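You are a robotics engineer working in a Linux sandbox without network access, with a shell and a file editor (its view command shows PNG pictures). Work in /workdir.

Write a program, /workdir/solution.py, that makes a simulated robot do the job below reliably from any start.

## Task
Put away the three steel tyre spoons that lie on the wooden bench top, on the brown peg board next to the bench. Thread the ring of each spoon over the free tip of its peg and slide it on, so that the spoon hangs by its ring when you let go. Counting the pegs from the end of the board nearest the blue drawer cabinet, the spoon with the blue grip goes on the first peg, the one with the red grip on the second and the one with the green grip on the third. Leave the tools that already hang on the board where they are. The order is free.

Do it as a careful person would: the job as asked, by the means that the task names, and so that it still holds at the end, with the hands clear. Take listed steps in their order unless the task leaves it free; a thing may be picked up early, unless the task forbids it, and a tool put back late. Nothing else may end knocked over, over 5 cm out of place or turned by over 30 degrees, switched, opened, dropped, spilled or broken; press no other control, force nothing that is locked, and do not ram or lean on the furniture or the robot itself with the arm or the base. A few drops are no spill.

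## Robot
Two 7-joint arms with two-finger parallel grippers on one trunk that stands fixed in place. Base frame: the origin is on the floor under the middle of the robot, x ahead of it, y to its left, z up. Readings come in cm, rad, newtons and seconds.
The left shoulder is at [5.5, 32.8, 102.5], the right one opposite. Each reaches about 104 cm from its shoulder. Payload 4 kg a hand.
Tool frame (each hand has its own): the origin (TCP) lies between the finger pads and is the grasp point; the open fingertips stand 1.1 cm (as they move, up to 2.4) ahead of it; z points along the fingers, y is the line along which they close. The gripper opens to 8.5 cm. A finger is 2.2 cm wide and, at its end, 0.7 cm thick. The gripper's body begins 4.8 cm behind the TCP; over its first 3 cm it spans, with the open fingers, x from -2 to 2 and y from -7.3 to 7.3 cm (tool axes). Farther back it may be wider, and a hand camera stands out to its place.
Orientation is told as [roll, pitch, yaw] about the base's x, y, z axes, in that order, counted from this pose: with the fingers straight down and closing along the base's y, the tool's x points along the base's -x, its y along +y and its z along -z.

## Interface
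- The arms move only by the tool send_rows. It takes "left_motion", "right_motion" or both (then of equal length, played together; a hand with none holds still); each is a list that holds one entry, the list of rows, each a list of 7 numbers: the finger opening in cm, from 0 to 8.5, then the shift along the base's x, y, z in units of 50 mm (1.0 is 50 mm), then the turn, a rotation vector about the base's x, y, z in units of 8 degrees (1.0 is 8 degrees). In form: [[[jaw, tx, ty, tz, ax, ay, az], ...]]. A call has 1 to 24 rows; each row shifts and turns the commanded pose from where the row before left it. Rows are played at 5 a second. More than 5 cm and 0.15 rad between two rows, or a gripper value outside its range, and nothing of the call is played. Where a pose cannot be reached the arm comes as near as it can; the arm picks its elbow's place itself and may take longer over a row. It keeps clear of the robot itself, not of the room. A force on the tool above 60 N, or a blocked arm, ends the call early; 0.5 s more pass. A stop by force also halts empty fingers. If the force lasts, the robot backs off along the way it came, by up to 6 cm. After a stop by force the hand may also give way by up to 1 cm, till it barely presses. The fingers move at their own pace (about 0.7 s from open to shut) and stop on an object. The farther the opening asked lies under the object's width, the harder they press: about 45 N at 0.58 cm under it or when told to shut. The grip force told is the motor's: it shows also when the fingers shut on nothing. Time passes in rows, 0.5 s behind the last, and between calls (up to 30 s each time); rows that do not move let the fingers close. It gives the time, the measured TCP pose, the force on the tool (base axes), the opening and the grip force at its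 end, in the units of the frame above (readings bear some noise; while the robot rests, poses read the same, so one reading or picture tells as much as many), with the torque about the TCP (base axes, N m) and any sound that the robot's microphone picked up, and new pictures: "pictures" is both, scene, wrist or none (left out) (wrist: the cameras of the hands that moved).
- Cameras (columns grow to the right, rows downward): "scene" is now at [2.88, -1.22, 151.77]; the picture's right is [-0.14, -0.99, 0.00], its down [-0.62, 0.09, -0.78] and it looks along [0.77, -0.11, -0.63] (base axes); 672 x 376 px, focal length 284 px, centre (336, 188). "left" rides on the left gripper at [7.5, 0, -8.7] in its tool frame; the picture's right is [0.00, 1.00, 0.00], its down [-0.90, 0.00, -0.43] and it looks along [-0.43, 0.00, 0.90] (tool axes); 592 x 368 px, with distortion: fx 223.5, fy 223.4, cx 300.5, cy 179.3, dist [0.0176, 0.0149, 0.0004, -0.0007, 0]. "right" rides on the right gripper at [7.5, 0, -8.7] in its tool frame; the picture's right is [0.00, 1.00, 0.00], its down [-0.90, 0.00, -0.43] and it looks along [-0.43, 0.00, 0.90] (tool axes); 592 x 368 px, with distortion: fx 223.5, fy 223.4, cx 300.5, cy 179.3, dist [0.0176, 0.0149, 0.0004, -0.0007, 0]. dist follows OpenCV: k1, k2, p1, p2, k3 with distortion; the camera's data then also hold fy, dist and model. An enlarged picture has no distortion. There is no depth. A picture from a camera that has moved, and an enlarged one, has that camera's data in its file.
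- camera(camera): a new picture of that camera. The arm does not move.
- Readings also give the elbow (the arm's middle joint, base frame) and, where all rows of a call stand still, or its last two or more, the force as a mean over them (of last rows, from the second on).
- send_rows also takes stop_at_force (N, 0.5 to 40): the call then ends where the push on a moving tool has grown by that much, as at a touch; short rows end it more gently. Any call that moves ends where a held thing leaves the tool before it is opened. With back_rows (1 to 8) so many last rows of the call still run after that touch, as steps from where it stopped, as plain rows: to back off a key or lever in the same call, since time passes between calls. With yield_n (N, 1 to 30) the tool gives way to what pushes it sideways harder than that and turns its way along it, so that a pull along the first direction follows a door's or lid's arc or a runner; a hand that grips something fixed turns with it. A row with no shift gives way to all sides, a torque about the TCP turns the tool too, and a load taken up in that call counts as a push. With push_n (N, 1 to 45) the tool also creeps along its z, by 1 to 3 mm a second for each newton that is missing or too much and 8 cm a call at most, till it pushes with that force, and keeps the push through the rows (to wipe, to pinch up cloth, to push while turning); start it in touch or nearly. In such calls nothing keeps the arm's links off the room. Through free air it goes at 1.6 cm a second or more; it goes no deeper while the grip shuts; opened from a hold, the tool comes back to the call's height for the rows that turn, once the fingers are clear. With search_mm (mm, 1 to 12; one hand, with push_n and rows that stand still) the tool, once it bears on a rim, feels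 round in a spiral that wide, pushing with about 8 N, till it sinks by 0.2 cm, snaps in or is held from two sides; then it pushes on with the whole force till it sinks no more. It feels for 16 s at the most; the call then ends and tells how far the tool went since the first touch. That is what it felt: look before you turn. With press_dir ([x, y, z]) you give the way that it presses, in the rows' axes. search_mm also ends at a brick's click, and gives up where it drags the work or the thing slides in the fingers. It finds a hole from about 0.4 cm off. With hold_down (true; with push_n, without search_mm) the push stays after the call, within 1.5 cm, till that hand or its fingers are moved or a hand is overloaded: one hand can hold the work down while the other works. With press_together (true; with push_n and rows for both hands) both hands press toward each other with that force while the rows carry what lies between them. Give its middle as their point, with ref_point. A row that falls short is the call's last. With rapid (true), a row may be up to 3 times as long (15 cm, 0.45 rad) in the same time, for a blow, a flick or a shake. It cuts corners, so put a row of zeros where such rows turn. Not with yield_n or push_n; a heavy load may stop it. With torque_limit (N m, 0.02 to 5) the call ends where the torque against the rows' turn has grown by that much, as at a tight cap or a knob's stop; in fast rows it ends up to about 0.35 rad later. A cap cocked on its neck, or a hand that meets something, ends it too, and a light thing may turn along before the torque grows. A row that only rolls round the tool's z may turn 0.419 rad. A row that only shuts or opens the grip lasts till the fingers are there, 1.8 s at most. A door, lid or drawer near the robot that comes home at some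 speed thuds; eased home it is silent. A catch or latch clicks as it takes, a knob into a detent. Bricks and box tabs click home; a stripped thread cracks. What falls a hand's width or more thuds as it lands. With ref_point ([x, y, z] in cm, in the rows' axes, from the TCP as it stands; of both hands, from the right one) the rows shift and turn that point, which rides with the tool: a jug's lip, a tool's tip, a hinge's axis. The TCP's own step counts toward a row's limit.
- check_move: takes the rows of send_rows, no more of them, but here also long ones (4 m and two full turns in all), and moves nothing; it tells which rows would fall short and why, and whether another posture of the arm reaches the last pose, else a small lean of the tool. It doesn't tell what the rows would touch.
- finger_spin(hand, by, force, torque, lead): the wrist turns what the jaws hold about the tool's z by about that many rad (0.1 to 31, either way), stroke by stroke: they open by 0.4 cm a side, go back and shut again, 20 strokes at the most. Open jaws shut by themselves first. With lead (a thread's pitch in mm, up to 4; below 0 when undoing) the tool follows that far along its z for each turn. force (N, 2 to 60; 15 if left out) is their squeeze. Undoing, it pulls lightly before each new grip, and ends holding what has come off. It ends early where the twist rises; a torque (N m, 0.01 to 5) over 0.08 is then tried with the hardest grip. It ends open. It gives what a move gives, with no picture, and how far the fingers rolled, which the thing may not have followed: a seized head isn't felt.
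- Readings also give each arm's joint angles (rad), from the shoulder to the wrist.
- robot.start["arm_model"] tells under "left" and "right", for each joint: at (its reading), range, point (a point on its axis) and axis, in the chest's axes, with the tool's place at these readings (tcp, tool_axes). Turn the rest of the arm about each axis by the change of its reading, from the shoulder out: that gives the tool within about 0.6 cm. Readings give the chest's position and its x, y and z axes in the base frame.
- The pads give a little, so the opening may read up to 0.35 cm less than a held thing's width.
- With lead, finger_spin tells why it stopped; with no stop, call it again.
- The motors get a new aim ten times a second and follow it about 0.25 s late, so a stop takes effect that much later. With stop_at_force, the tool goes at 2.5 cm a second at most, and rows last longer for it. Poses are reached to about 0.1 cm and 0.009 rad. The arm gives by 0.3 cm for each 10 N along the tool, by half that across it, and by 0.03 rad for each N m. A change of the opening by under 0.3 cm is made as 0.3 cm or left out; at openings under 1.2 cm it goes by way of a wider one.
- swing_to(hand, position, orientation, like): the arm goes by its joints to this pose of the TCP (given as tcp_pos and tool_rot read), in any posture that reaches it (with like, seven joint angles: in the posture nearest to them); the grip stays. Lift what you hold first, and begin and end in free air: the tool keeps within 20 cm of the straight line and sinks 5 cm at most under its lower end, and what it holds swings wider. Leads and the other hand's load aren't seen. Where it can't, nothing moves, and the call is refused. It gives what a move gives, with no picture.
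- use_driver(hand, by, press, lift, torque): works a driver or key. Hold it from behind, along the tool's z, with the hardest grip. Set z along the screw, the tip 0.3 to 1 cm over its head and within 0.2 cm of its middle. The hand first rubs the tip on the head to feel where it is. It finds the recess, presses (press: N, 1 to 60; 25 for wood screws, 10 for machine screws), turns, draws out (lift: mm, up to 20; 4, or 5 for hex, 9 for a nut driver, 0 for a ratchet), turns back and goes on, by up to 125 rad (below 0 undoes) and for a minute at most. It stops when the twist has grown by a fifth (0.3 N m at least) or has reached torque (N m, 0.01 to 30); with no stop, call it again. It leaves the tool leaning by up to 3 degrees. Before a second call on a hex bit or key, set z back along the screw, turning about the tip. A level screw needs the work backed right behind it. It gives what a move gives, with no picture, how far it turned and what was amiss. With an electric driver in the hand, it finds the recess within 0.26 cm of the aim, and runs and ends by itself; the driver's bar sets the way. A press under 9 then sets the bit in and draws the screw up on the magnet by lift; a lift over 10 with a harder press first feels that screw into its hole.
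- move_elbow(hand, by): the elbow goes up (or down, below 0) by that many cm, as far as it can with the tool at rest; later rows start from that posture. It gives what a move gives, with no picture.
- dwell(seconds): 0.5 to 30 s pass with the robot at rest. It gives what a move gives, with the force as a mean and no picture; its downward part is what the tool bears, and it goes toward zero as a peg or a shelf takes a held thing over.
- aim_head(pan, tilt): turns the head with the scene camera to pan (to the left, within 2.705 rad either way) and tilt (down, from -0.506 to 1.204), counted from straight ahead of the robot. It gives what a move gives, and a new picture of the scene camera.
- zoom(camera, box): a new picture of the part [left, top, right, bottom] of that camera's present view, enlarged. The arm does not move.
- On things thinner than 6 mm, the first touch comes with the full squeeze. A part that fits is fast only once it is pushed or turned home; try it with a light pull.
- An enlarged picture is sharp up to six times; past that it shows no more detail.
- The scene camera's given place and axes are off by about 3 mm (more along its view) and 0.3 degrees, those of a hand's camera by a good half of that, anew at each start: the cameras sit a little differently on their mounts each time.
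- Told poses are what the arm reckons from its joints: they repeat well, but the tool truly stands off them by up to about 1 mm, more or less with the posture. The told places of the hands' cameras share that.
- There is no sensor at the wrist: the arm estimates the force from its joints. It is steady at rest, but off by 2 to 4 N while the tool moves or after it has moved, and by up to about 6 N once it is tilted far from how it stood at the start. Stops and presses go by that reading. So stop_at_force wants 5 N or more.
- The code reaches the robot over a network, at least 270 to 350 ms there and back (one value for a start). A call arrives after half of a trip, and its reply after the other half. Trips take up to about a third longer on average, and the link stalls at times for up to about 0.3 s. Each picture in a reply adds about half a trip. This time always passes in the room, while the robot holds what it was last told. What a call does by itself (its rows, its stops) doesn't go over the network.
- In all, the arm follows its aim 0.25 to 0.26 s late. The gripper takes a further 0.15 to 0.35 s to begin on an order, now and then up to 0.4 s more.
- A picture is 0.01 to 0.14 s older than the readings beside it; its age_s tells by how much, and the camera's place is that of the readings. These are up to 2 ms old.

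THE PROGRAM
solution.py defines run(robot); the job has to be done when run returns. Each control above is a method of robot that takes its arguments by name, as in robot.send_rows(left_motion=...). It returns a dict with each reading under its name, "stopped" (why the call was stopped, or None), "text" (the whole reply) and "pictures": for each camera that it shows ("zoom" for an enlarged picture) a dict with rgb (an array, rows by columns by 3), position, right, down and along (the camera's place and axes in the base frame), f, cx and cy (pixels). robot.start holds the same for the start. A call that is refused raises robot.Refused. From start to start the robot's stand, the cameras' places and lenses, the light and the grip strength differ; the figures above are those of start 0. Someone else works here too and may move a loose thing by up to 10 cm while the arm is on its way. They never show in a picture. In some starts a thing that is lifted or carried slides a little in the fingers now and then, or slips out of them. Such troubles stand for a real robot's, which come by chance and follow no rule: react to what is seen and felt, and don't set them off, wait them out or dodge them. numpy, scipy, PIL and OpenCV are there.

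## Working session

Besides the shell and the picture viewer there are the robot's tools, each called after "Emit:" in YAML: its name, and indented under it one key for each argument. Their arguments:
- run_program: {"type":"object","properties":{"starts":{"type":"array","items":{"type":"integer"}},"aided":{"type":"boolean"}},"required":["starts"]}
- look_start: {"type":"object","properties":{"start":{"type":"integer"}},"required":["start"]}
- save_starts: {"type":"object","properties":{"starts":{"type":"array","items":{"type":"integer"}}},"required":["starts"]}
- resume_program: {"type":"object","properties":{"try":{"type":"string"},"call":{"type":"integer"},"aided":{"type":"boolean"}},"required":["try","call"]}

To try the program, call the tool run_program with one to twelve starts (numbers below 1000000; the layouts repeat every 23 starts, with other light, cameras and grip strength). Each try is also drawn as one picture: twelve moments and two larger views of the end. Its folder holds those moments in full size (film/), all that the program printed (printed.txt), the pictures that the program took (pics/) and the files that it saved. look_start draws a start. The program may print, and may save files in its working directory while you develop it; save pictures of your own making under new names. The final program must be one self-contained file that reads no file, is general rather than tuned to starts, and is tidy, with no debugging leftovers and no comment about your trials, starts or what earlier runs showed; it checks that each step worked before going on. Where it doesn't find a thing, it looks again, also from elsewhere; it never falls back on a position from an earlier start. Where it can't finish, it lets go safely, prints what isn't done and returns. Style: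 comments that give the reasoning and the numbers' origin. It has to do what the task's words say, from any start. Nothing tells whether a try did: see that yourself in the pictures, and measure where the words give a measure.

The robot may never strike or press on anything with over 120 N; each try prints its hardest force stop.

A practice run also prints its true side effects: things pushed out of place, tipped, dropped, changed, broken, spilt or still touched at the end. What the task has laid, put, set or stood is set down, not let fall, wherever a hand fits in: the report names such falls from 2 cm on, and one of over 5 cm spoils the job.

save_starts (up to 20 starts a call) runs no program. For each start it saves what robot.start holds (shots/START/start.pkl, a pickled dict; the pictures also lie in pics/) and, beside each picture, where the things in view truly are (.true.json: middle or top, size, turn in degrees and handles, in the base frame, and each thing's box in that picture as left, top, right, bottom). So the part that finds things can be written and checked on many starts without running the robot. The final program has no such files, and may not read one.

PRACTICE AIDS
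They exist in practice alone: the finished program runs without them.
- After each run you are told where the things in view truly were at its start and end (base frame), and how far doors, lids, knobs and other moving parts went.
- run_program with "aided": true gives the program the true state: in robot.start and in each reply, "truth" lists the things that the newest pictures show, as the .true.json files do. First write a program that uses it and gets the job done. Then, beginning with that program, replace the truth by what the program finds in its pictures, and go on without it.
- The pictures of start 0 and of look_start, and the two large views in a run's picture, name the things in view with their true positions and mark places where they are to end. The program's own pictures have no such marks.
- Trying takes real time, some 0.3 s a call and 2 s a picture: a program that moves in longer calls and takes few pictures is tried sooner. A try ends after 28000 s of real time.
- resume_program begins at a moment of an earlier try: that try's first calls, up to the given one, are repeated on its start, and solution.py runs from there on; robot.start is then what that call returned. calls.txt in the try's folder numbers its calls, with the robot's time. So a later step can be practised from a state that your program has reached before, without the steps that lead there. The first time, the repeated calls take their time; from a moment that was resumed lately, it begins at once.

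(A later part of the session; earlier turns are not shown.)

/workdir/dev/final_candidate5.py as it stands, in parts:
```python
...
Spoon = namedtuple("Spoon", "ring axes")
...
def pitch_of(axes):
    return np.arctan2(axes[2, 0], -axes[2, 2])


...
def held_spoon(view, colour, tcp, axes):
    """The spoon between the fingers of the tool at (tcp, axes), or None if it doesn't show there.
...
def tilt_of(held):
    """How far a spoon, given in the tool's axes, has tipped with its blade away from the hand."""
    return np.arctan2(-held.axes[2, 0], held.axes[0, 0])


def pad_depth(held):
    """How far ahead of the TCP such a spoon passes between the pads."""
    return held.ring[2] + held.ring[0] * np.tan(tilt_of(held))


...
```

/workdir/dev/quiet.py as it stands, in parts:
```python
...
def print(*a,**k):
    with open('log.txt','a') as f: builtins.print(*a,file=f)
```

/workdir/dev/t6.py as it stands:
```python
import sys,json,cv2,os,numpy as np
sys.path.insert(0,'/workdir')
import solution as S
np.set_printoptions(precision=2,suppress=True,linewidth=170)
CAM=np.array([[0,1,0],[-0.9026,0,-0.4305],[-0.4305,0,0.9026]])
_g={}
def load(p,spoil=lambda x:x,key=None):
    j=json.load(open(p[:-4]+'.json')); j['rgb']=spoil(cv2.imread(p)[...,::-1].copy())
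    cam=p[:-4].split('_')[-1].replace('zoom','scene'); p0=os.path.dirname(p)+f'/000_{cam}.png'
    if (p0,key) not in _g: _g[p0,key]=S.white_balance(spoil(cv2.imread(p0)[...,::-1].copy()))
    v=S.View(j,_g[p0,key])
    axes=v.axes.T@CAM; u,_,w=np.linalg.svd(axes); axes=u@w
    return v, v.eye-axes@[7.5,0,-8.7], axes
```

```bash
cd /workdir; mkdir -p keep/038_24680 && cp -r runs/038_start24680/pics runs/038_start24680/calls.txt keep/038_24680/; cat > dev/t20.py <<'E'
import sys,glob; sys.path.insert(0,'/workdir/dev')
from t6 import *
d=sys.argv[1]
for f in sorted(glob.glob(d+'/pics/*_right.png'))[9:]:
    v,tcp,axes=load(f)
    if S.pitch_of(axes)<1: continue
    out=None
    for c in S.PEG_OF:
        h=S.held_spoon(v,c,tcp,axes)
        if h: h=S.Spoon((h.ring-tcp)@axes,axes.T@h.axes); out=(c,h.ring,'tilt %.1f depth %.2f'%(np.degrees(S.tilt_of(h)),S.pad_depth(h)))
    print(f[-13:-10],tcp.round(1),'%.0f'%np.degrees(S.pitch_of(axes)),*(out or ()))
E
python3 dev/t20.py runs/038_start24680; grep -n "aim_head" runs/038_start24680/calls.txt | tail -12 | tr '\n' ';'
```

```text
182 [ 39.5  14.2 131.9] 98 red [8.28 0.02 2.51] tilt -0.8 depth 2.39
186 [ 62.9 -45.3 130.2] 99 red [8.05 0.02 2.43] tilt -0.7 depth 2.33
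188 [ 69.  -45.3 130.3] 99 red [8.05 0.02 2.47] tilt -0.9 depth 2.33
190 [ 73.  -45.2 129.8] 99 red [7.54 0.03 2.37] tilt -0.9 depth 2.26
193 [ 74.4 -45.3 129.5] 91 red [7.54 0.03 2.37] tilt -0.9 depth 2.26
198 [ 64.2 -45.2 131.1] 90
328 [ 39.5  14.2 131.9] 98 blue [ 8.25 -0.03  2.54] tilt -1.0 depth 2.39
358 [ 39.5  14.  132. ] 98 green [8.25 0.   1.93] tilt 4.0 depth 2.51
362 [ 62.8 -53.9 130.3] 94 green [8.01 0.01 1.92] tilt 3.6 depth 2.43
364 [ 68.8 -53.8 130.5] 94 green [8.01 0.01 1.93] tilt 3.6 depth 2.43
366 [ 72.9 -53.8 130. ] 95 green [8.01 0.02 1.93] tilt 3.6 depth 2.43
369 [ 74.2 -54.  129.6] 86 green [7.64 0.03 1.99] tilt 3.4 depth 2.44
373 [ 64.2 -53.8 131. ] 90 green [6.29 0.15 8.21] tilt -47.9 depth 1.25
376 [ 64.3 -45.2 131.1] 90
378 [ 64.3 -36.6 131. ] 90
380 [ 64.2 -38.6 131.2] 90
383 [ 64.2 -53.8 131. ] 90 green [ 6.35 -0.15  7.87] tilt -48.0 depth 0.82
398 [ 64.1 -45.2 131.1] 90
400 [ 64.2 -36.6 131.1] 90
402 [ 64.3 -38.6 131.2] 90
404 [ 64.3 -53.8 131. ] 90
204:204 419.1 s aim_head;222:222 459.0 s aim_head;242:242 497.9 s aim_head;259:259 533.7 s aim_head;276:276 568.3 s aim_head;296:296 614.7 s aim_head;297:297 616.6 s aim_head;298:298 618.8 s aim_head;306:306 633.5 s aim_head;345:345 707.1 s aim_head;346:346 709.0 s aim_head;347:347 711.2 s aim_head;
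```

```bash
cd /workdir && md5sum solution.py dev/final_candidate5.py && wc solution.py && ls runs | tail -20 && cat dev/mont.py
```

```text
eb84a1bbed1b3189369352d82b1eed04  solution.py
eb84a1bbed1b3189369352d82b1eed04  dev/final_candidate5.py
 1224  7933 61814 solution.py
034_start777
034_start808080
034_start9973
035_start3001
036_start0
036_start1
036_start2
037_start2
038_start11111
038_start2024
038_start24680
038_start314159
038_start36912
038_start444
038_start4711
038_start65536
038_start7007
038_start707106
038_start98765
038_start999
import sys,pickle,numpy as np,cv2,os
from PIL import Image
def mont(files,out,cam='right',cols=3,scale=1):
    ims=[]
    for f in files:
        if f.endswith('.pkl'):
            P=pickle.load(open(f,'rb'))['pictures']
            if cam not in P: continue
            im=P[cam]['rgb'].copy()
        else: im=np.array(Image.open(f).convert('RGB'))
        im=np.ascontiguousarray(im)
        if scale!=1: im=cv2.resize(im,None,fx=scale,fy=scale,interpolation=cv2.INTER_AREA)
        cv2.putText(im,'/'.join(f.split('/')[-3:]).replace('runs/','').replace('pics/','')[:-4],(2,im.shape[0]-6),0,.45,(255,255,0),1); ims.append(im)
    W=max(i.shape[1] for i in ims);H=max(i.shape[0] for i in ims)
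    o=np.zeros((H*((len(ims)+cols-1)//cols),W*cols,3),np.uint8)
    for k,i in enumerate(ims): o[H*(k//cols):H*(k//cols)+i.shape[0],W*(k%cols):W*(k%cols)+i.shape[1]]=i
    Image.fromarray(o).save(out)
if __name__=='__main__':
    mont(sys.argv[5:],sys.argv[1],sys.argv[2],int(sys.argv[3]),float(sys.argv[4]))
```

```bash
cd /workdir && sed -n 1,420p solution.py
```

```text
"""Hang the three tyre spoons that lie on the bench on the first three pegs of the board.

The head camera finds a spoon and the right hand takes it from above by its coloured grip, with the
ring right in front of the hand's camera. Low over the bench the hand tips forward until the spoon is
upright; then it carries it to the board and threads it. That one camera measures both ring and peg,
so its mounting error cancels.

Every step is checked. After a setback (a spoon was moved, has slid or has slipped out) whatever is
still held is laid back on the bench, and the spoon is looked for and taken afresh. The left hand only
brings over spoons that the right one can't take where they lie.

Lengths are in cm, angles in rad and forces in N.
"""
import itertools
from collections import namedtuple
from contextlib import suppress

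import cv2
import numpy as np
from scipy import ndimage
from scipy.optimize import least_squares
from scipy.spatial.transform import Rotation

UP = np.array([0.0, 0.0, 1.0])

# Place of each spoon in the row of pegs, as the task gives it.
PEG_OF = {"blue": 0, "red": 1, "green": 2}

# The spoons' measures, read off close pictures of the hand camera. Only their lengths differ.
HOLE_RADIUS, RING_RADIUS, STEEL_HALF = 1.07, 1.8, 0.25
GRIP_FROM, GRIP_TO = 3.05, 10.85        # the grip's two ends, counted from the ring's middle
GRIP_WIDTH, GRIP_HALF = 2.4, 0.5        # its width and half its thickness
SHAFT_WIDTH = 1.9
BLADE_END = {"blue": 24.5, "red": 22.0, "green": 29.5}      # also from the ring's middle

# The pegs' measures, found likewise: a level rod whose last centimetre is bent upward.
PEG_RADIUS, PEG_LENGTH, TIP_RISE, TIP_RUN = 0.3, 9.0, 0.5, 1.0
FLANGE_RADIUS = 0.9
KNOB_DEPTH = 3.5                        # the drawers' knobs stand out so far over the cabinets' foot

# The hand. With the jaws narrowed the fingertips stand 2.2 ahead of the TCP, and 0.2 more when shut
# on a grip. Lifted that much off the bench before they shut, they hold a spoon's middle 1.9 ahead.
NARROW, WIDE = 4.2, 8.5
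TIPS_AHEAD, TIPS_LIFT, PAD_AHEAD = 2.2, 0.2, 1.9
# Its outline seen along the fingers (tool x, y): camera, wrist housing, narrowed fingers, wrist.
HAND_OUTLINE = np.array([[x, side * y, 0.0] for x, y in ((10, 2), (8.5, 4.6), (2, 5.3), (-2, 5.3), (-4.7, 2))
                         for side in (-1, 1)])
# How far from the ring to take hold, best first. Up to 9.7 the pads lie wholly on the grip and the
# camera, 7.5 from the TCP, sees the hole. Farther down the shaft will do to move a spoon on the bench.
HOLDS_TO_HANG = (8.2, 8.9, 9.6)
HOLDS_TO_SHIFT = (9.6, 12.2, 13.6, 15.0, 16.4)
MOST_TILT = np.radians(25)              # tipped further in the fingers, a spoon brings the camera too near the peg
# Fingers that carry an upright spoon point up by this much, so that it slides into the hand if it
# slides at all. The longest blade then still passes the board at 3 when the ring is over the tip.
LEAN = np.radians(8)
MOST_CREEP = 0.45                       # toward the fingertips: half of what the pads cover of a grip

# Stations in the free air, set by the robot's own build: before each shoulder for a hand that points
# down, and higher up for the right hand when it is level. The joint angles are those of a posture
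# that has the elbow up and outward, and the wrist joints near the middle of their ranges.
HOME = {"right": np.array([40.0, -38.0, 115.0]), "left": np.array([26.0, 52.0, 115.0])}
POSTURE = {"right": [-0.09, 0.07, 0.07, 1.45, 0.0, 1.62, 0.16], "left": [-0.6, 0.05, 0.0, 1.55, 0.0, 1.55, 0.6]}
FRONT = np.array([50.0, -40.0, 132.0])
# The head looks ahead first, then to the left and right by about a third of its field of view.
PANS = (0.1, 0.6, -0.4)

# A spoon's pose: the ring's middle, and axes (columns) toward the ring, across, and into its face.
# These are the axes of a tool that holds the spoon squarely.
Spoon = namedtuple("Spoon", "ring axes")
# A tool's pose; with axes None it stays turned as it is.
Pose = namedtuple("Pose", "tcp axes")
# A peg: the middle of the tip's end face, and the level direction from there to the board.
Peg = namedtuple("Peg", "tip inward")
# The cabinets' foot: the level direction square to it, and its distance that way from the origin.
Cabinets = namedtuple("Cabinets", "toward distance")


# ------------------------------------------------------------------------------------- geometry

def unit(vector):
    return vector / np.linalg.norm(vector, axis=-1, keepdims=True)


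def wrap(angle):
    return (angle + np.pi) % (2 * np.pi) - np.pi


def heading_of(vector):
    return np.arctan2(vector[1], vector[0])


def level(heading):
    return np.array([np.cos(heading), np.sin(heading), 0.0])


def frame(x_axis, z_axis):
    return np.column_stack([x_axis, np.cross(z_axis, x_axis), z_axis])


def flat(heading):
    """Axes of a tool that points down, or of a lying spoon, with camera or ring toward heading."""
    return frame(level(heading), -UP)


def pitched(heading, pitch):
    """Axes of such a tool after it has been tipped toward heading, with the camera rising."""
    return flat(heading) @ turn([0, pitch, 0])


def upright(inward):
    """Axes of a tool that points along inward, or of a hanging spoon, with camera or ring on top."""
    return frame(UP, inward)


def turn(rotation_vector):
    return Rotation.from_rotvec(rotation_vector).as_matrix()


def pitch_of(axes):
    return np.arctan2(axes[2, 0], -axes[2, 2])


def camera_heading(axes):
    """The heading of such axes, taken from the closing line, which stays level at any pitch."""
    return heading_of(axes[:, 1]) + np.pi / 2


def crossing(rays):
    """The point nearest to all (origin, direction) rays."""
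    across = [np.eye(3) - np.outer(way, way) for _, way in rays]
    return np.linalg.lstsq(sum(across), sum(a @ eye for a, (eye, _) in zip(across, rays)), rcond=None)[0]


# ------------------------------------------------------------------------------------- pictures

# A log of blue to red midway between wood or board (-0.5 to -0.6) and drawers or wall (-0.3 to -0.2).
BROWN = -0.41


def white_balance(rgb):
    """Gains for a camera's three channels that take out the cast of its picture of the room.

    Leaving out paint, shadow and glare, the coolest third of such a picture is grey: drawer fronts,
    floor, the robot itself. All colour limits below are for a grey with a log of blue to red of -0.16,
    as the workshop's warm light gives it.
    """
    pixels = cv2.blur(rgb.astype(np.float32), (5, 5)).reshape(-1, 3)
    red, green, blue = np.log(pixels[(pixels.min(axis=1) > 40) & (pixels.max(axis=1) < 240)] + 10).T
    plain = (blue - red < 0.2) & (np.abs(green - (red + blue) / 2) < 0.12)
    cast = np.percentile((blue - red)[plain], 85) + 0.16 if plain.any() else 0.0
    # No gain is under 1, so that glare on steel stays white.
    return np.exp((np.array([cast, 0, -cast]) + abs(cast)) / 2)


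class View:
    """A picture together with the camera that took it."""

    def __init__(self, picture, gains):
        self.rgb = cv2.GaussianBlur(np.minimum(picture["rgb"] * gains, 255).astype(np.float32), (0, 0), 0.7)
        # Ratios of colours don't change with the light's strength; the 10 calms the grain in shadows.
        self.log = np.log(self.rgb + 10)
        self.blueness = self.log[..., 2] - self.log[..., 0]
        # About 0 on steel, and -0.4 to -0.7 on wood, on the board and on coloured things.
        self.greyness = self.log.min(axis=2) - self.log.max(axis=2)
        self.eye = np.array(picture["position"], float)
        self.axes = np.array([picture[name] for name in ("right", "down", "along")], float)
        self.focal = np.array([picture["f"], picture.get("fy", picture["f"])], float)
        self.centre = np.array([picture["cx"], picture["cy"]], float)
        self.dist = np.array(picture.get("dist", np.zeros(5)), float)

    def _distort(self, point):
        k1, k2, p1, p2, k3 = self.dist
        x, y = point[..., 0], point[..., 1]
        r2 = x * x + y * y
        gain = 1 + r2 * (k1 + r2 * (k2 + r2 * k3))
        return np.stack([x * gain + 2 * p1 * x * y + p2 * (r2 + 2 * x * x),
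                         y * gain + p1 * (r2 + 2 * y * y) + 2 * p2 * x * y], axis=-1)

    def depth(self, points):
        return (points - self.eye) @ self.axes[2]

    def pixels(self, points):
        local = (points - self.eye) @ self.axes.T
        return self._distort(local[..., :2] / np.maximum(local[..., 2:], 1e-3)) * self.focal + self.centre

    def rays(self, pixels):
        seen = (np.asarray(pixels, float) - self.centre) / self.focal
        point = seen
        for _ in range(8):
            point = point + seen - self._distort(point)
        return unit(point @ self.axes[:2] + self.axes[2])

    def on_level(self, pixels, height):
        """Where the rays through these pixels meet the level plane of that height."""
        rays = self.rays(pixels)
        return self.eye + rays * (height - self.eye[2]) / np.minimum(rays[..., 2:], -1e-3)

    def sample(self, image, points):
        """The values of a one-channel image where the points show; NaN outside the picture."""
        pixels = self.pixels(points)
        return ndimage.map_coordinates(image, [pixels[..., 1], pixels[..., 0]], order=1, cval=np.nan)


# --------------------------------------------------------------------------------------- spoons

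def tint(image, colour):
    """By how much the grip's own colour channel outdoes the other two."""
    own = ("red", "green", "blue").index(colour)
    others = np.delete(image, own, axis=2)
    return image[..., own] - (others[..., 0] if colour == "blue" else others.max(axis=2))


# Log tints midway between a grip with a sheen on it (blue 0.5, red 0.65, green 0.25) and whatever
# comes nearest to that (steel 0.05, wood 0.3 for red).
TINT_LIMIT = {"blue": 0.28, "red": 0.48, "green": 0.13}


def outline():
    """Points on a spoon's visible edges in its own axes, their outward normals, and their part."""
    edges = []
    for along in np.linspace(GRIP_FROM + 0.4, GRIP_TO - 0.4, 12):
        edges += [([-along, side * GRIP_WIDTH / 2, -0.25], [0, side, 0], "side") for side in (-1, 1)]
    for across in np.linspace(-0.7, 0.7, 8):
        edges.append(([-GRIP_FROM, across, -STEEL_HALF], [1, 0, 0], "end"))
        edges.append(([-GRIP_TO, across, -STEEL_HALF], [-1, 0, 0], "end"))
    for angle in np.linspace(-np.pi, np.pi, 20, endpoint=False):
        radial = level(angle)
        edges.append((HOLE_RADIUS * radial - STEEL_HALF * UP, radial, "ring"))
        if abs(angle) < 2.3:            # beyond that the neck joins the ring
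            edges.append((RING_RADIUS * radial - STEEL_HALF * UP, radial, "ring"))
    return tuple(np.array(column) for column in zip(*edges))


EDGE_POINTS, EDGE_NORMALS, EDGE_PARTS = outline()


def edge_offsets(view, colour, spoon, reach):
    """How far along its normal each outline point is from the best edge in reach (NaN: none)."""
    steps = np.linspace(-reach, reach, 25)
    probes = spoon.ring + (EDGE_POINTS[:, None] + steps[:, None] * EDGE_NORMALS[:, None]) @ spoon.axes.T
    # The grip's edge is a fall of its tint. Steel mirrors the room, so its edge is any change.
    grip = view.sample(tint(view.rgb, colour), probes)
    steel = np.stack([view.sample(view.rgb[..., channel], probes) for channel in range(3)], axis=-1)
    change = np.where((EDGE_PARTS == "ring")[:, None], np.linalg.norm(np.diff(steel, axis=1), axis=2),
                      -np.diff(grip, axis=1))
    change = np.clip(np.nan_to_num(change), 0, None)
    middles = (steps[1:] + steps[:-1]) / 2
    peak = np.argmax(change * np.exp(-0.5 * (middles / reach) ** 2), axis=1)
    strength = change[np.arange(len(peak)), peak]
    weight = change ** 2 * (np.abs(np.arange(len(middles)) - peak[:, None]) <= 2) + 1e-9
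    offsets = weight @ middles / weight.sum(axis=1)
    # An edge is to be steeper than 3 grey levels a pixel, which the cameras' grain doesn't reach.
    stride = np.linalg.norm(view.pixels(probes[:, 13]) - view.pixels(probes[:, 12]), axis=1)
    return np.where((strength > 3 * stride) & (peak > 0) & (peak < len(middles) - 1), offsets, np.nan)


def fit_spoon(view, colour, guess, leeway):
    """Draw the outline of guess onto the picture's edges.

    leeway holds how far the guess may be off: three shifts and three turns in the spoon's axes,
    about the grip's middle. Returns the pose, and the share of each part's points that lie on an edge.
    """
    pivot = np.array([-(GRIP_FROM + GRIP_TO) / 2, 0, 0])

    def pose(change):
        axes = guess.axes @ turn(change[3:])
        return Spoon(guess.ring + guess.axes @ (pivot + change[:3]) - axes @ pivot, axes)

    def shown(spoon, points):
        return view.pixels(spoon.ring + points @ spoon.axes.T)

    change = np.zeros(6)
    # The last reach stays under half the ring's width (0.73), so its two edges aren't mixed up.
    for reach in (0.8, 0.5, 0.3, 0.3):
        spoon = pose(change)
        offsets = edge_offsets(view, colour, spoon, reach)
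        used = np.isfinite(offsets) & ((EDGE_PARTS != "ring") | (reach < 0.4))
        if used.sum() < 6:
            break
        points, normals = EDGE_POINTS[used], EDGE_NORMALS[used]
        found = shown(spoon, points + offsets[used, None] * normals)
        tangent = unit(shown(spoon, points + 0.1 * np.cross(UP, normals)) - shown(spoon, points))
        across = tangent[:, ::-1] * [1, -1]
        for _ in range(3):
            # Points that stay over about a pixel off belong to something else, and lose their say.
            def misses(delta):
                return np.sum((shown(pose(delta), points) - found) * across, axis=1)
            weight = 1 / np.hypot(1, misses(change) / (8 * reach ** 2 + 0.3))
            change = least_squares(lambda delta: np.r_[weight * misses(delta), delta / leeway], change).x
    spoon = pose(change)
    close = max(0.15, view.depth(spoon.ring) / view.focal[0])
    on_edge = np.abs(edge_offsets(view, colour, spoon, 2 * close)) < close
    # Points outside the picture don't count against it, as long as half of a part is left.
    inside = np.isfinite(view.sample(view.rgb[..., 0], spoon.ring + EDGE_POINTS @ spoon.axes.T))
    return spoon, {part: on_edge[EDGE_PARTS == part].mean() / max(inside[EDGE_PARTS == part].mean(), 0.5)
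                   for part in ("side", "end", "ring")}


def steel_contrast(view, spoon):
    """How much greyer ring and shaft are than the ground in and beside them; for one ring or many."""
    circle = np.array([level(angle) for angle in np.linspace(0, 2 * np.pi, 12, endpoint=False)])
    shaft = np.array([[-along, 0, 0] for along in np.linspace(GRIP_TO + 1, GRIP_TO + 8, 12)])
    beside = np.array([0, 2.2, 0])

    def mean(points):
        values = view.sample(view.greyness, spoon.ring[..., None, :] + points @ spoon.axes.T)
        return np.ma.masked_invalid(values).mean(axis=-1)

    ring = mean(circle * (HOLE_RADIUS + RING_RADIUS) / 2) - mean(circle * HOLE_RADIUS / 3)
    return np.ma.filled(ring, 0) + np.ma.filled(mean(shaft) - mean(np.vstack([shaft + beside, shaft - beside])), 0)


def streak_contrast(view, spoon):
    """Likewise for the thin streak of a shaft seen edge on, mostly farther from the grip than a ring goes."""
    points = np.array([[[-along, across, 0] for across in np.linspace(-1.5, 1.5, 13)]
                       for along in np.linspace(GRIP_TO + 3, GRIP_TO + 10, 12)])
    return np.nan_to_num(np.median(np.ptp(view.sample(view.greyness, spoon.ring + points @ spoon.axes.T), axis=1)))


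def patches(view, colour):
    """The contours of all patches of that colour, and those of their brighter parts.

    A grip that overhangs the bench (75 to 140 grey levels of tint) is thus parted from the blue shelf
    behind it, which has half of that.
    """
    coloured, strength = tint(view.log, colour) > TINT_LIMIT[colour], tint(view.rgb, colour)
    for least in (0, 40, 60, 80):
        mask = cv2.morphologyEx((coloured & (strength > least)).astype(np.uint8), cv2.MORPH_CLOSE, np.ones((3, 3)))
        yield from cv2.findContours(mask, cv2.RETR_EXTERNAL, cv2.CHAIN_APPROX_NONE)[0]


def likely_spoons(view, colour, heights, slimmest):
    """Two poses, one each way round, for every patch that could be the grip between the two heights.

    Laid back onto a level plane, the grip is a filled oblong of known proportions whose size tells
    how far down it is. The rag, the cabinets and the other coloured things fail these tests.
    """
    middle_height = np.mean(heights) + GRIP_HALF
    for contour in patches(view, colour):
        if len(contour) < 20:
            continue
        points = view.on_level(contour[:, 0], middle_height)[:, :2].astype(np.float32)
        centre, (length, width), degrees = cv2.minAreaRect(points)
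        if length < width:
            length, width, degrees = width, length, degrees + 90
        if not 2.2 * width < length < slimmest * width or cv2.contourArea(points) < 0.65 * length * width:
            continue
        middle = view.eye + (np.r_[centre, middle_height] - view.eye) * (GRIP_TO - GRIP_FROM) / length
        # The size is good to about a tenth of the distance.
        height = np.clip(middle[2], *heights)
        if abs(height - middle[2]) > 0.15 * (view.eye[2] - height):
            continue
        middle = view.on_level(view.pixels(middle), height + STEEL_HALF) - STEEL_HALF * UP
        for heading in np.radians([degrees, degrees + 180]):
            yield Spoon(middle + level(heading) * (GRIP_FROM + GRIP_TO) / 2, flat(heading))


def clearest(view, spoons, contrast):
    """The pose at which the most steel shows, or None. A spoon gives 0.2 to 0.9, bare wood about 0."""
    spoons = [spoon for spoon in spoons if contrast(view, spoon) > 0.15]
    return max(spoons, key=lambda spoon: contrast(view, spoon), default=None)


def find_spoon(view, colour, heights):
    """The spoon of that colour that lies flat between the two heights, or None."""
    # Its grip is 3.3 times as long as it is wide, give or take a blurred edge.
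    spoon = clearest(view, likely_spoons(view, colour, heights, 5.5), steel_contrast)
    if spoon is None and colour == "green" and np.ptp(heights) < 10:
        return spoon_on_rag(view, np.mean(heights))
    return spoon


def spoon_on_edge(view, colour, height):
    """A spoon that has landed on its edge and stayed so, given as if it lay flat there; or None."""
    # It stands on its ring's rim, and from right above its grip is 8 times as long as it is thick.
    rise = RING_RADIUS - GRIP_HALF
    spoon = clearest(view, likely_spoons(view, colour, (height + rise,) * 2, 12), streak_contrast)
    return None if spoon is None else Spoon(spoon.ring - rise * UP, spoon.axes)


def spoon_on_rag(view, height):
    """The green spoon where it has come to lie on the rag, which is as green as its grip; or None.

    Every green place is tried as the grip's middle, in all directions, for steel at both its ends.
    """
    green = tint(view.log, "green") - TINT_LIMIT["green"]
    places = view.on_level(np.argwhere(green > 0)[:, ::-1], height + STEEL_HALF)
    # Steps of 0.5 and of 4 degrees miss the ring by less than its width.
    places = np.unique(np.round(2 * places) / 2 * [1, 1, 0], axis=0) + height * UP
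    half = (GRIP_TO - GRIP_FROM) / 2 - 0.7
    best, best_contrast = None, 0.3
    for heading in np.radians(np.arange(0, 360, 4)):
        along = view.sample(green, places[:, None] + np.outer([-half, half], level(heading)) + STEEL_HALF * UP)
        rings = places[(along > 0).all(axis=1)] + level(heading) * (GRIP_FROM + GRIP_TO) / 2
        contrasts = steel_contrast(view, Spoon(rings, flat(heading)))
        if contrasts.max(initial=0) > best_contrast:
            best, best_contrast = Spoon(rings[contrasts.argmax()], flat(heading)), contrasts.max()
    return best


def held_spoon(view, colour, tcp, axes):
    """The spoon between the fingers of the tool at (tcp, axes), or None if it doesn't show there.

    The pads leave it two freedoms: to slide lengthwise and to tip about the closing line. Both
    are searched for the pose that has the grip's colour just inside its ends and none just outside.
    """
    own = np.clip(tint(view.log, colour) / TINT_LIMIT[colour], 0, 2)
    margins = np.array([0.15, 0.4, 0.9])
    along = np.r_[GRIP_FROM + margins, GRIP_TO - margins, GRIP_FROM - margins, GRIP_TO + margins]
    sign = np.repeat([1, -1], 6)
    pads = tcp + axes[:, 2] * PAD_AHEAD
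    distances = np.arange(2.5, 15.0, 0.15)
    best, best_score = None, 0.0
    for tilt in np.radians(np.arange(-20, 61, 2)):
        tipped = axes @ turn([0, tilt, 0])
        points = pads + (distances[:, None] - along)[..., None] * tipped[:, 0] - STEEL_HALF * tipped[:, 2]
        scores = np.nan_to_num(view.sample(own, points)) @ sign
        if scores.max() > best_score:
            best, best_score = Spoon(pads + distances[scores.argmax()] * tipped[:, 0], tipped), scores.max()
    if best is None:
```

```bash
cd /workdir && sed -n 420,840p solution.py
```

```text
    if best is None:
        return None
    spoon, shares = fit_spoon(view, colour, best, np.array([0.5, 0.3, 0.3, 0.02, 0.15, 0.04]))
    # The ring has to fit too: the palm's edge across a grip that has slid down looks like the grip's end.
    return spoon if min(shares["end"], shares["side"]) > 0.4 and shares["ring"] > 0.5 else None


def find_cabinets(view, middle):
    """The foot of the drawer cabinets, where the wood about the spoons' middle ends; or None."""
    # A map of the bench top in cells of 0.5, with its rows running away from the robot.
    cells = middle[:2] + np.moveaxis(np.mgrid[-30:55:0.5, -35:35:0.5], 0, -1)
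    points = np.concatenate([cells, np.full_like(cells[..., :1], middle[2] - GRIP_HALF)], axis=-1)
    # Wood is redder than the rag, and even its knots are less red than the red cabinet.
    redness = view.sample(view.log[..., 0] - view.log[..., 1], points)
    wood = ndimage.binary_opening((view.sample(view.blueness, points) < BROWN) & (redness > 0.12) & (redness < 0.6))
    labels, _ = ndimage.label(wood)
    bench = wood & (labels == np.argmax(np.bincount(labels[wood], minlength=1)))
    far = np.array([cells[np.flatnonzero(bench[:, column])[-1], column]
                    for column in np.flatnonzero((bench.sum(axis=0) > 10) & ~bench[-2])])
    if len(far) < 40:                   # under 20 cm of edge gives no direction to speak of
        return None
    # Medians pass over the columns where something hides the wood, as long as these are the fewer.
    half = len(far) // 2
    spans = far[half:2 * half] - far[:half]
    toward = unit(np.array([1.0, -np.median(spans[:, 0] / spans[:, 1]), 0.0]))
    distances = far @ toward[:2]
    distance = np.median(distances)
    return Cabinets(toward, distance) if np.median(np.abs(distances - distance)) < 1.5 else None


# ----------------------------------------------------------------------------------------- pegs

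def steel_on_board(view):
    """How much bluer each pixel is than the brown about it, and the mask of brown surroundings.

    A peg's rod mirrors the board and hardly shows, but its end face and its flange are grey.
    """
    ground = cv2.medianBlur(np.clip(100 * view.blueness + 150, 0, 255).astype(np.uint8), 41) / 100 - 1.5
    brown = ground < BROWN
    return (np.clip(view.blueness - ground, 0, None) * brown).astype(np.float32), brown


def round_spots(steel, radius):
    """Middles of the round spots of about that radius (pixels), strongest first."""
    size = max(1.3, 0.7 * radius)
    xx, yy, xy = (-size ** 2 * ndimage.gaussian_filter(steel, size, order=order)
                  for order in ((0, 2), (2, 0), (1, 1)))
    # The lesser of the two curvatures is high on a spot and nil along a rod or an edge.
    roundness = (xx + yy) / 2 - np.hypot((xx - yy) / 2, xy)
    rows, columns = np.nonzero((roundness == ndimage.maximum_filter(roundness, 5)) & (roundness > 0.025))
    spots = []
    for index in np.argsort(-roundness[rows, columns])[:40]:
        row, column = rows[index], columns[index]
        patch = roundness[max(row - 2, 0):row + 3, max(column - 2, 0):column + 3]
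        if patch.shape == (5, 5):
            down, right = ndimage.center_of_mass(np.clip(patch - 0.5 * patch[2, 2], 0, None))
            spots.append([column + right - 2, row + down - 2])
    return np.array(spots).reshape(-1, 2)


def shared_spots(views, spots):
    """The points in space at which at least three views show a spot."""
    found = []
    for first, second in itertools.combinations(range(len(views)), 2):
        for rays in itertools.product(views[first].rays(spots[first]), views[second].rays(spots[second])):
            normal = np.cross(*rays)
            gap = (views[first].eye - views[second].eye) @ normal
            if np.linalg.norm(normal) < 0.1 or abs(gap) > 0.2 * np.linalg.norm(normal):
                continue
            point = crossing([(views[first].eye, rays[0]), (views[second].eye, rays[1])])
            sightings = []
            for view, pixels in zip(views, spots):
                misses = np.linalg.norm(pixels - view.pixels(point), axis=1)
                if len(misses) and misses.min() < 2 and 5 < view.depth(point) < 80:
                    sightings.append((view.eye, view.rays(pixels[misses.argmin()])))
            if len(sightings) >= 3:
                found.append((len(sightings), crossing(sightings)))
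    points = []
    for _, point in sorted(found, key=lambda entry: -entry[0]):
        if all(np.linalg.norm(point - other) > 1.5 for other in points):
            points.append(point)
    return points


def find_pegs(views, distance, bench):
    """The row of pegs seen from about that distance, counted from the bench with the cabinets on it.

    Also tells whether the row begins where the board does, so that no first peg can be missing.
    """
    steel, brown = zip(*(steel_on_board(view) for view in views))
    scale = views[0].focal[0] / distance
    blurred = [ndimage.gaussian_filter(image, 0.4 * FLANGE_RADIUS * scale) for image in steel]
    looking = heading_of(views[0].axes[2])
    ways = np.array([level(looking + change) for change in np.radians(np.arange(-40, 41, 2))])
    pegs = []
    for tip in shared_spots(views, [round_spots(image, PEG_RADIUS * scale) for image in steel]):
        # Screws and glints make spots too, but only a tip has a flange one peg's length behind it.
        flanges = tip + PEG_LENGTH * ways - TIP_RISE * UP
        seen = np.sort([np.nan_to_num(view.sample(image, flanges)) for view, image in zip(views, blurred)], axis=0)
        if seen[1].max() > 0.055:       # a flange gives 0.1 to 0.2 as it is seen, the bare board 0.01
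            pegs.append(Peg(tip, ways[seen[1].argmax()]))

    def in_line_with(peg):
        return [other.tip for other in pegs if abs(other.tip[2] - peg.tip[2]) < 0.5
                and other.inward @ peg.inward > 0.98
                and abs((other.tip - peg.tip) @ peg.inward) < 0.5 + 0.1 * np.linalg.norm(other.tip - peg.tip)]

    tips = sorted(max(map(in_line_with, pegs), key=len, default=[]), key=lambda tip: np.linalg.norm(tip - bench))
    if len(tips) < 2:
        return [], False
    # The board stands square to the pegs, so the row of tips gives their direction more finely.
    onward = level(heading_of(tips[-1] - tips[0]))
    inward = np.cross(UP, onward) * np.sign(np.cross(UP, onward) @ level(looking))
    spacing = np.linalg.norm(np.diff(tips, axis=0), axis=1).min()
    before = tips[0] + PEG_LENGTH * inward - spacing * onward - np.outer([1, 2, 3], UP)
    board_before = np.array([view.sample(mask.astype(float), before) for view, mask in zip(views, brown)])
    begins = np.sum(board_before < 0.5) > 2 * np.sum(board_before >= 0.5)
    return [Peg(tip, inward) for tip in tips], bool(begins)


# --------------------------------------------------------------------------------------- motion

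class Setback(Exception):
    """A step didn't work out; the text says how."""


class Blocked(Setback):
    """A step can't work as things lie now, so there is no use in trying it again at once."""


class Missed(Setback):
    """The ring didn't find the peg, which may not be quite where it was measured."""


class Link:
    """The robot's controls, with the newest readings kept."""

    def __init__(self, robot):
        self.robot = robot
        self.readings = dict(robot.start)
        self.gains = {camera: white_balance(picture["rgb"]) for camera, picture in robot.start["pictures"].items()}

    def call(self, control, **arguments):
        try:
            reply = getattr(self.robot, control)(**arguments)
        except self.robot.Refused as refusal:
            raise Setback(f"{control} was refused ({refusal})") from None
        self.readings.update(reply)
        return reply

    def view(self, control, picture, **arguments):
        gains = self.gains[arguments.get("camera", picture)]
        return View(self.call(control, **arguments)["pictures"][picture], gains)


class Arm:
    """One arm: where its tool is, what it can reach, and moves to a given pose."""

    ZERO_AXES = np.diag([-1.0, 1.0, -1.0])      # the tool's axes when roll, pitch and yaw read zero

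    def __init__(self, link, side):
        self.link, self.side, self.jaw = link, side, WIDE
        model = link.readings["arm_model"][side]
        shoulder, elbow, wrist = np.array(model["point"])[[1, 3, 5]]
        self.shoulder = link.readings["chest position"] + shoulder @ np.array(link.readings["chest axes"])
        # 1.5 short of the stretched arm leaves the elbow bent by 0.4 rad.
        self.span = np.linalg.norm(elbow - shoulder) + np.linalg.norm(wrist - elbow) - 1.5
        self.hand_length = np.linalg.norm(model["tcp"] - wrist)

    def reading(self, name):
        return np.array(self.link.readings[f"{self.side}_{name}"], float)

    @property
    def tcp(self):
        return self.reading("tcp_pos")

    @property
    def axes(self):
        return Rotation.from_euler("xyz", self.reading("tool_rot")).as_matrix() @ self.ZERO_AXES

    @property
    def holding(self):
        """Whether something keeps the shut jaws apart; the grip force shows on nothing too."""
        return self.jaw == 0 and self.reading("opening") > 0.3

    def is_at(self, tcp, axes):
        return np.linalg.norm(self.tcp - tcp) < 1.0 and np.trace(self.axes.T @ axes) > 2.99

    def outward(self, tcp):
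        return heading_of(tcp - self.shoulder)

    def twist(self, pose):
        """The camera's heading, counted from the arm's own. The last joint gives 3.05 to either side."""
        return wrap(camera_heading(pose.axes) - self.outward(pose.tcp))

    def spare_reach(self, tcp):
        """How much farther out than tcp the tool could stand, pointing down."""
        wrist = tcp + self.hand_length * UP - self.shoulder
        return np.sqrt(max(self.span ** 2 - wrist[2] ** 2, 0)) - np.linalg.norm(wrist[:2])

    def within_reach(self, tcp):
        return tcp + min(self.spare_reach(tcp), 0) * level(self.outward(tcp))

    def look(self):
        return self.link.view("camera", self.side, camera=self.side)

    def _send(self, steps, **options):
        """Play rows of shifts and rotation vectors. Gives the reason if they are stopped."""
        for part in np.array_split(steps, -(-len(steps) // 24)):
            rows = np.column_stack([np.full(len(part), self.jaw), part[:, :3] / 5, np.degrees(part[:, 3:]) / 8])
            stopped = self.link.call("send_rows", **{f"{self.side}_motion": [rows.tolist()]}, **options)["stopped"]
            if stopped:
                return stopped
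        return None

    def _steps(self, start, goal, step):
        """A straight way with an even change of heading and pitch, eased so as not to jerk a load."""
        def angles(pose):
            return np.array([self.outward(pose.tcp) + self.twist(pose), pitch_of(pose.axes)])

        shift = goal.tcp - start.tcp
        change = np.zeros(2) if goal.axes is None else angles(goal) - angles(start)
        count = int(max(np.linalg.norm(shift) / step, np.linalg.norm(change) / 0.12)) + 2      # 0.15 is the limit
        shares = np.minimum(np.minimum(np.arange(count), np.arange(count)[::-1]) + 1, 2.0)
        shares /= shares.sum()
        way = [start.axes] + [pitched(*pair) for pair in angles(start) + np.outer(np.cumsum(shares), change)]
        turns = Rotation.from_matrix([after @ before.T for before, after in zip(way, way[1:])]).as_rotvec()
        return np.column_stack([np.outer(shares, shift), turns])

    def follow(self, poses, step=3.5, guard=None):
        """Go through the poses by step cm a row, giving up at a push of guard newtons."""
        starts = [Pose(self.tcp, self.axes)] + poses
        steps = np.vstack([self._steps(start, goal, step) for start, goal in zip(starts, poses)])
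        stopped = self._send(steps) if guard is None else self._send(steps, stop_at_force=guard)
        if stopped:
            raise Setback(f"a move was stopped ({stopped})")
        if np.linalg.norm(self.tcp - poses[-1].tcp) > 1.0:
            raise Setback(f"the {self.side} hand fell short of its aim")

    def move(self, tcp, axes=None, **options):
        self.follow([Pose(tcp, axes)], **options)

    def sink(self, depth, step, force=6):
        """Go down until the tool touches, and tell if it did. 6 N is just above the reading's drift."""
        steps = self._steps(Pose(self.tcp, self.axes), Pose(self.tcp - depth * UP, None), step)
        return self._send(steps, stop_at_force=force) is not None

    def set_jaw(self, opening):
        """Open or shut. The still rows let the squeeze build up, or a freed spoon come to rest."""
        self.jaw = opening
        self._send(np.zeros((3, 6)))

    def take_posture(self):
        """Go home in the working posture. Rows leave the elbow to drift toward the joints' limits."""
        angles = Rotation.from_matrix(flat(0.0) @ self.ZERO_AXES).as_euler("xyz")
        for higher in range(6):
            if np.abs(self.reading("joint angles") - POSTURE[self.side]).max() < 0.4:
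                return
            home = HOME[self.side] + higher * UP
            try:
                self.link.call("swing_to", hand=self.side, position=home.tolist(), orientation=angles.tolist(),
                               like=POSTURE[self.side])
            except Setback:
                # The planner may find no way from one pose and yet find one from another.
                with suppress(Setback):
                    self.move(home, flat(0.0))
        raise Setback(f"the {self.side} arm didn't get to its working posture")


# ------------------------------------------------------------------------------------------ job

def grip_middle(spoon):
    return spoon.ring - spoon.axes[:, 0] * (GRIP_FROM + GRIP_TO) / 2


def grasp_point(spoon, hold):
    return spoon.ring - hold * spoon.axes[:, 0] + PAD_AHEAD * UP


def tilt_of(held):
    """How far a spoon, given in the tool's axes, has tipped with its blade away from the hand."""
    return np.arctan2(-held.axes[2, 0], held.axes[0, 0])


def pad_depth(held):
    """How far ahead of the TCP such a spoon passes between the pads."""
    return held.ring[2] + held.ring[0] * np.tan(tilt_of(held))


def outline_shows(shares):
    """Whether a lying spoon fits the picture. On the rag the ring has to stand in for the grip's sides."""
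    return shares["end"] > 0.4 and max(shares["side"], shares["ring"]) > 0.5


def lying_spoon(view, colour, heights):
    """The lying spoon with its pose refined by its outline, or None."""
    spoon = find_spoon(view, colour, heights)
    if spoon is None:
        return None
    height_leeway = 0.1 + (heights[1] - heights[0]) / 4
    spoon, shares = fit_spoon(view, colour, spoon, np.array([2, 2, height_leeway, 0.01, 0.01, 0.2]))
    return Spoon(spoon.ring, flat(heading_of(spoon.axes[:, 0]))) if outline_shows(shares) else None


def spoon_below(view, colour, heights):
    """The spoon under a hand's camera (or None), and whether it stands on its edge."""
    spoon = lying_spoon(view, colour, heights)
    if spoon is not None:
        return spoon, False
    return spoon_on_edge(view, colour, np.mean(heights)), True


class Job:
    """The steps of the job, and what has been found out about the room so far."""

    def __init__(self, robot):
        self.link = Link(robot)
        self.right, self.left = Arm(self.link, "right"), Arm(self.link, "left")
        self.waiting = list(PEG_OF)     # the spoons not yet seen to hang
        self.height = None              # of a lying spoon's middle
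        self.felt = False               # whether that height is known by touch
        self.cabinets = None
        self.mid_bench = None           # the place over which spoons are stood up
        self.pegs = []
        self.colour = None              # of the spoon being dealt with
        self.tried_at = []              # where grasps of it were begun since the last one that held
        self.held = None                # its last known pose in the tool's axes
        self.seated = None              # its depth between the pads in a sound grasp
        self.most_creep = MOST_CREEP

    # ---- stations

    def at_board(self, arm):
        return pitch_of(arm.axes) > 1.0 and np.linalg.norm(arm.tcp - FRONT) < np.linalg.norm(arm.tcp - self.mid_bench)

    def go_home(self, arm):
        """Bring an empty hand to its place beside the bench, pointing down with the camera ahead."""
        if self.at_board(arm):
            self.go_front()
        elif not arm.is_at(HOME[arm.side], flat(0.0)):
            # Up first: by 4 to clear a spoon between the fingers, then to 13 for all else on the bench.
            for lift in (4, 13):
                height = self.height + PAD_AHEAD + lift
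                if arm.tcp[2] < height - 2:
                    arm.move(arm.within_reach(np.r_[arm.tcp[:2], height]))
            with suppress(Setback):
                # A tipped hand first tips back where it is; to do so on the way would spin the wrist round.
                if pitch_of(arm.axes) > 0.1:
                    arm.move(arm.within_reach(arm.tcp), flat(camera_heading(arm.axes)))
                arm.move(HOME[arm.side], flat(0.0))
        arm.take_posture()

    def go_front(self):
        """Bring the right hand to its place before the board, pointing ahead with the camera on top."""
        axes = pitched(0.0, np.pi / 2 + LEAN)
        if not self.right.is_at(FRONT, axes):
            self.right.move(FRONT, axes)

    # ---- looking

    def look_down(self, pan):
        return self.link.view("aim_head", "scene", pan=pan, tilt=0.95)

    def locate(self, colour):
        """Find a spoon on the bench with the head, or failing that with the hand from above."""
        heights = (65.0, 105.0) if self.height is None else (self.height,) * 2      # at first, any work bench
        for pan in PANS:
            view = self.look_down(pan)
            spoon = find_spoon(view, colour, heights)
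            if spoon is not None:
                # Enlarged four times, the grip's size gives its distance to about a centimetre.
                size = np.array(view.rgb.shape[1::-1])
                corner = np.clip(view.pixels(grip_middle(spoon)) - size / 8, 0, size * 0.75).astype(int)
                box = np.r_[corner, corner + size // 4].tolist()
                spoon = lying_spoon(self.link.view("zoom", "zoom", camera="scene", box=box), colour, heights)
            if spoon is not None:
                return spoon
        self.right.take_posture()
        # Tipped by 0.45 the hand's camera looks straight down, and takes in the bench's whole depth.
        for sideways in (15.0, 35.0, 55.0):
            self.right.move(HOME["right"] + [0, sideways, -3], pitched(0.0, 0.45))
            spoon, _ = spoon_below(self.right.look(), colour, heights)
            if spoon is not None:
                break
        self.right.move(HOME["right"], flat(0.0))
        return spoon

    def survey_bench(self):
        """Measure the bench by the spoons on it, and settle their order."""
        seen = {colour: self.locate(colour) for colour in PEG_OF}
        grips = {colour: grip_middle(spoon) for colour, spoon in seen.items() if spoon is not None}
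        if not grips:
            raise Setback("no spoon is to be seen on the bench")
        shoulder, middle = self.right.shoulder, np.mean(list(grips.values()), axis=0)
        self.height = middle[2]
        for pan in PANS:
            self.cabinets = find_cabinets(self.look_down(pan), middle)
            if self.cabinets is not None:
                break
        else:
            raise Setback("the bench's far edge is not to be seen")
        # About halfway across the bench, which is 40 deep before the cabinets, and so far from the shoulder
        # that the level hand (31 long) and the folded arm (25) fit in between.
        toward = self.cabinets.toward
        ahead = self.cabinets.distance - 23 - shoulder @ toward
        place = shoulder + ahead * toward + np.sqrt(max(58 ** 2 - ahead ** 2, 0)) * np.cross(UP, toward)
        self.mid_bench = np.r_[place[:2], FRONT[2]]
        # Farthest first: a spoon that slips out falls away from the robot, and so onto bare wood.
        self.waiting.sort(key=lambda colour: -np.linalg.norm(grips.get(colour, shoulder) - shoulder))

    def views_about(self, tcp, inward, sideways, upward):
        """Pictures from four corners about tcp. Rows of like pegs need the change of height to match up."""
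        views = []
        for side, up in ((-1, -1), (-0.7, 1), (1, 0.7), (0.7, -1)):
            self.right.move(tcp + side * sideways * np.cross(UP, inward) + up * upward * UP, upright(inward))
            views.append(self.right.look())
        return views

    def survey_pegs(self):
        """Find the row of pegs from afar, then count and measure its first three from nearby."""
        self.go_front()
```

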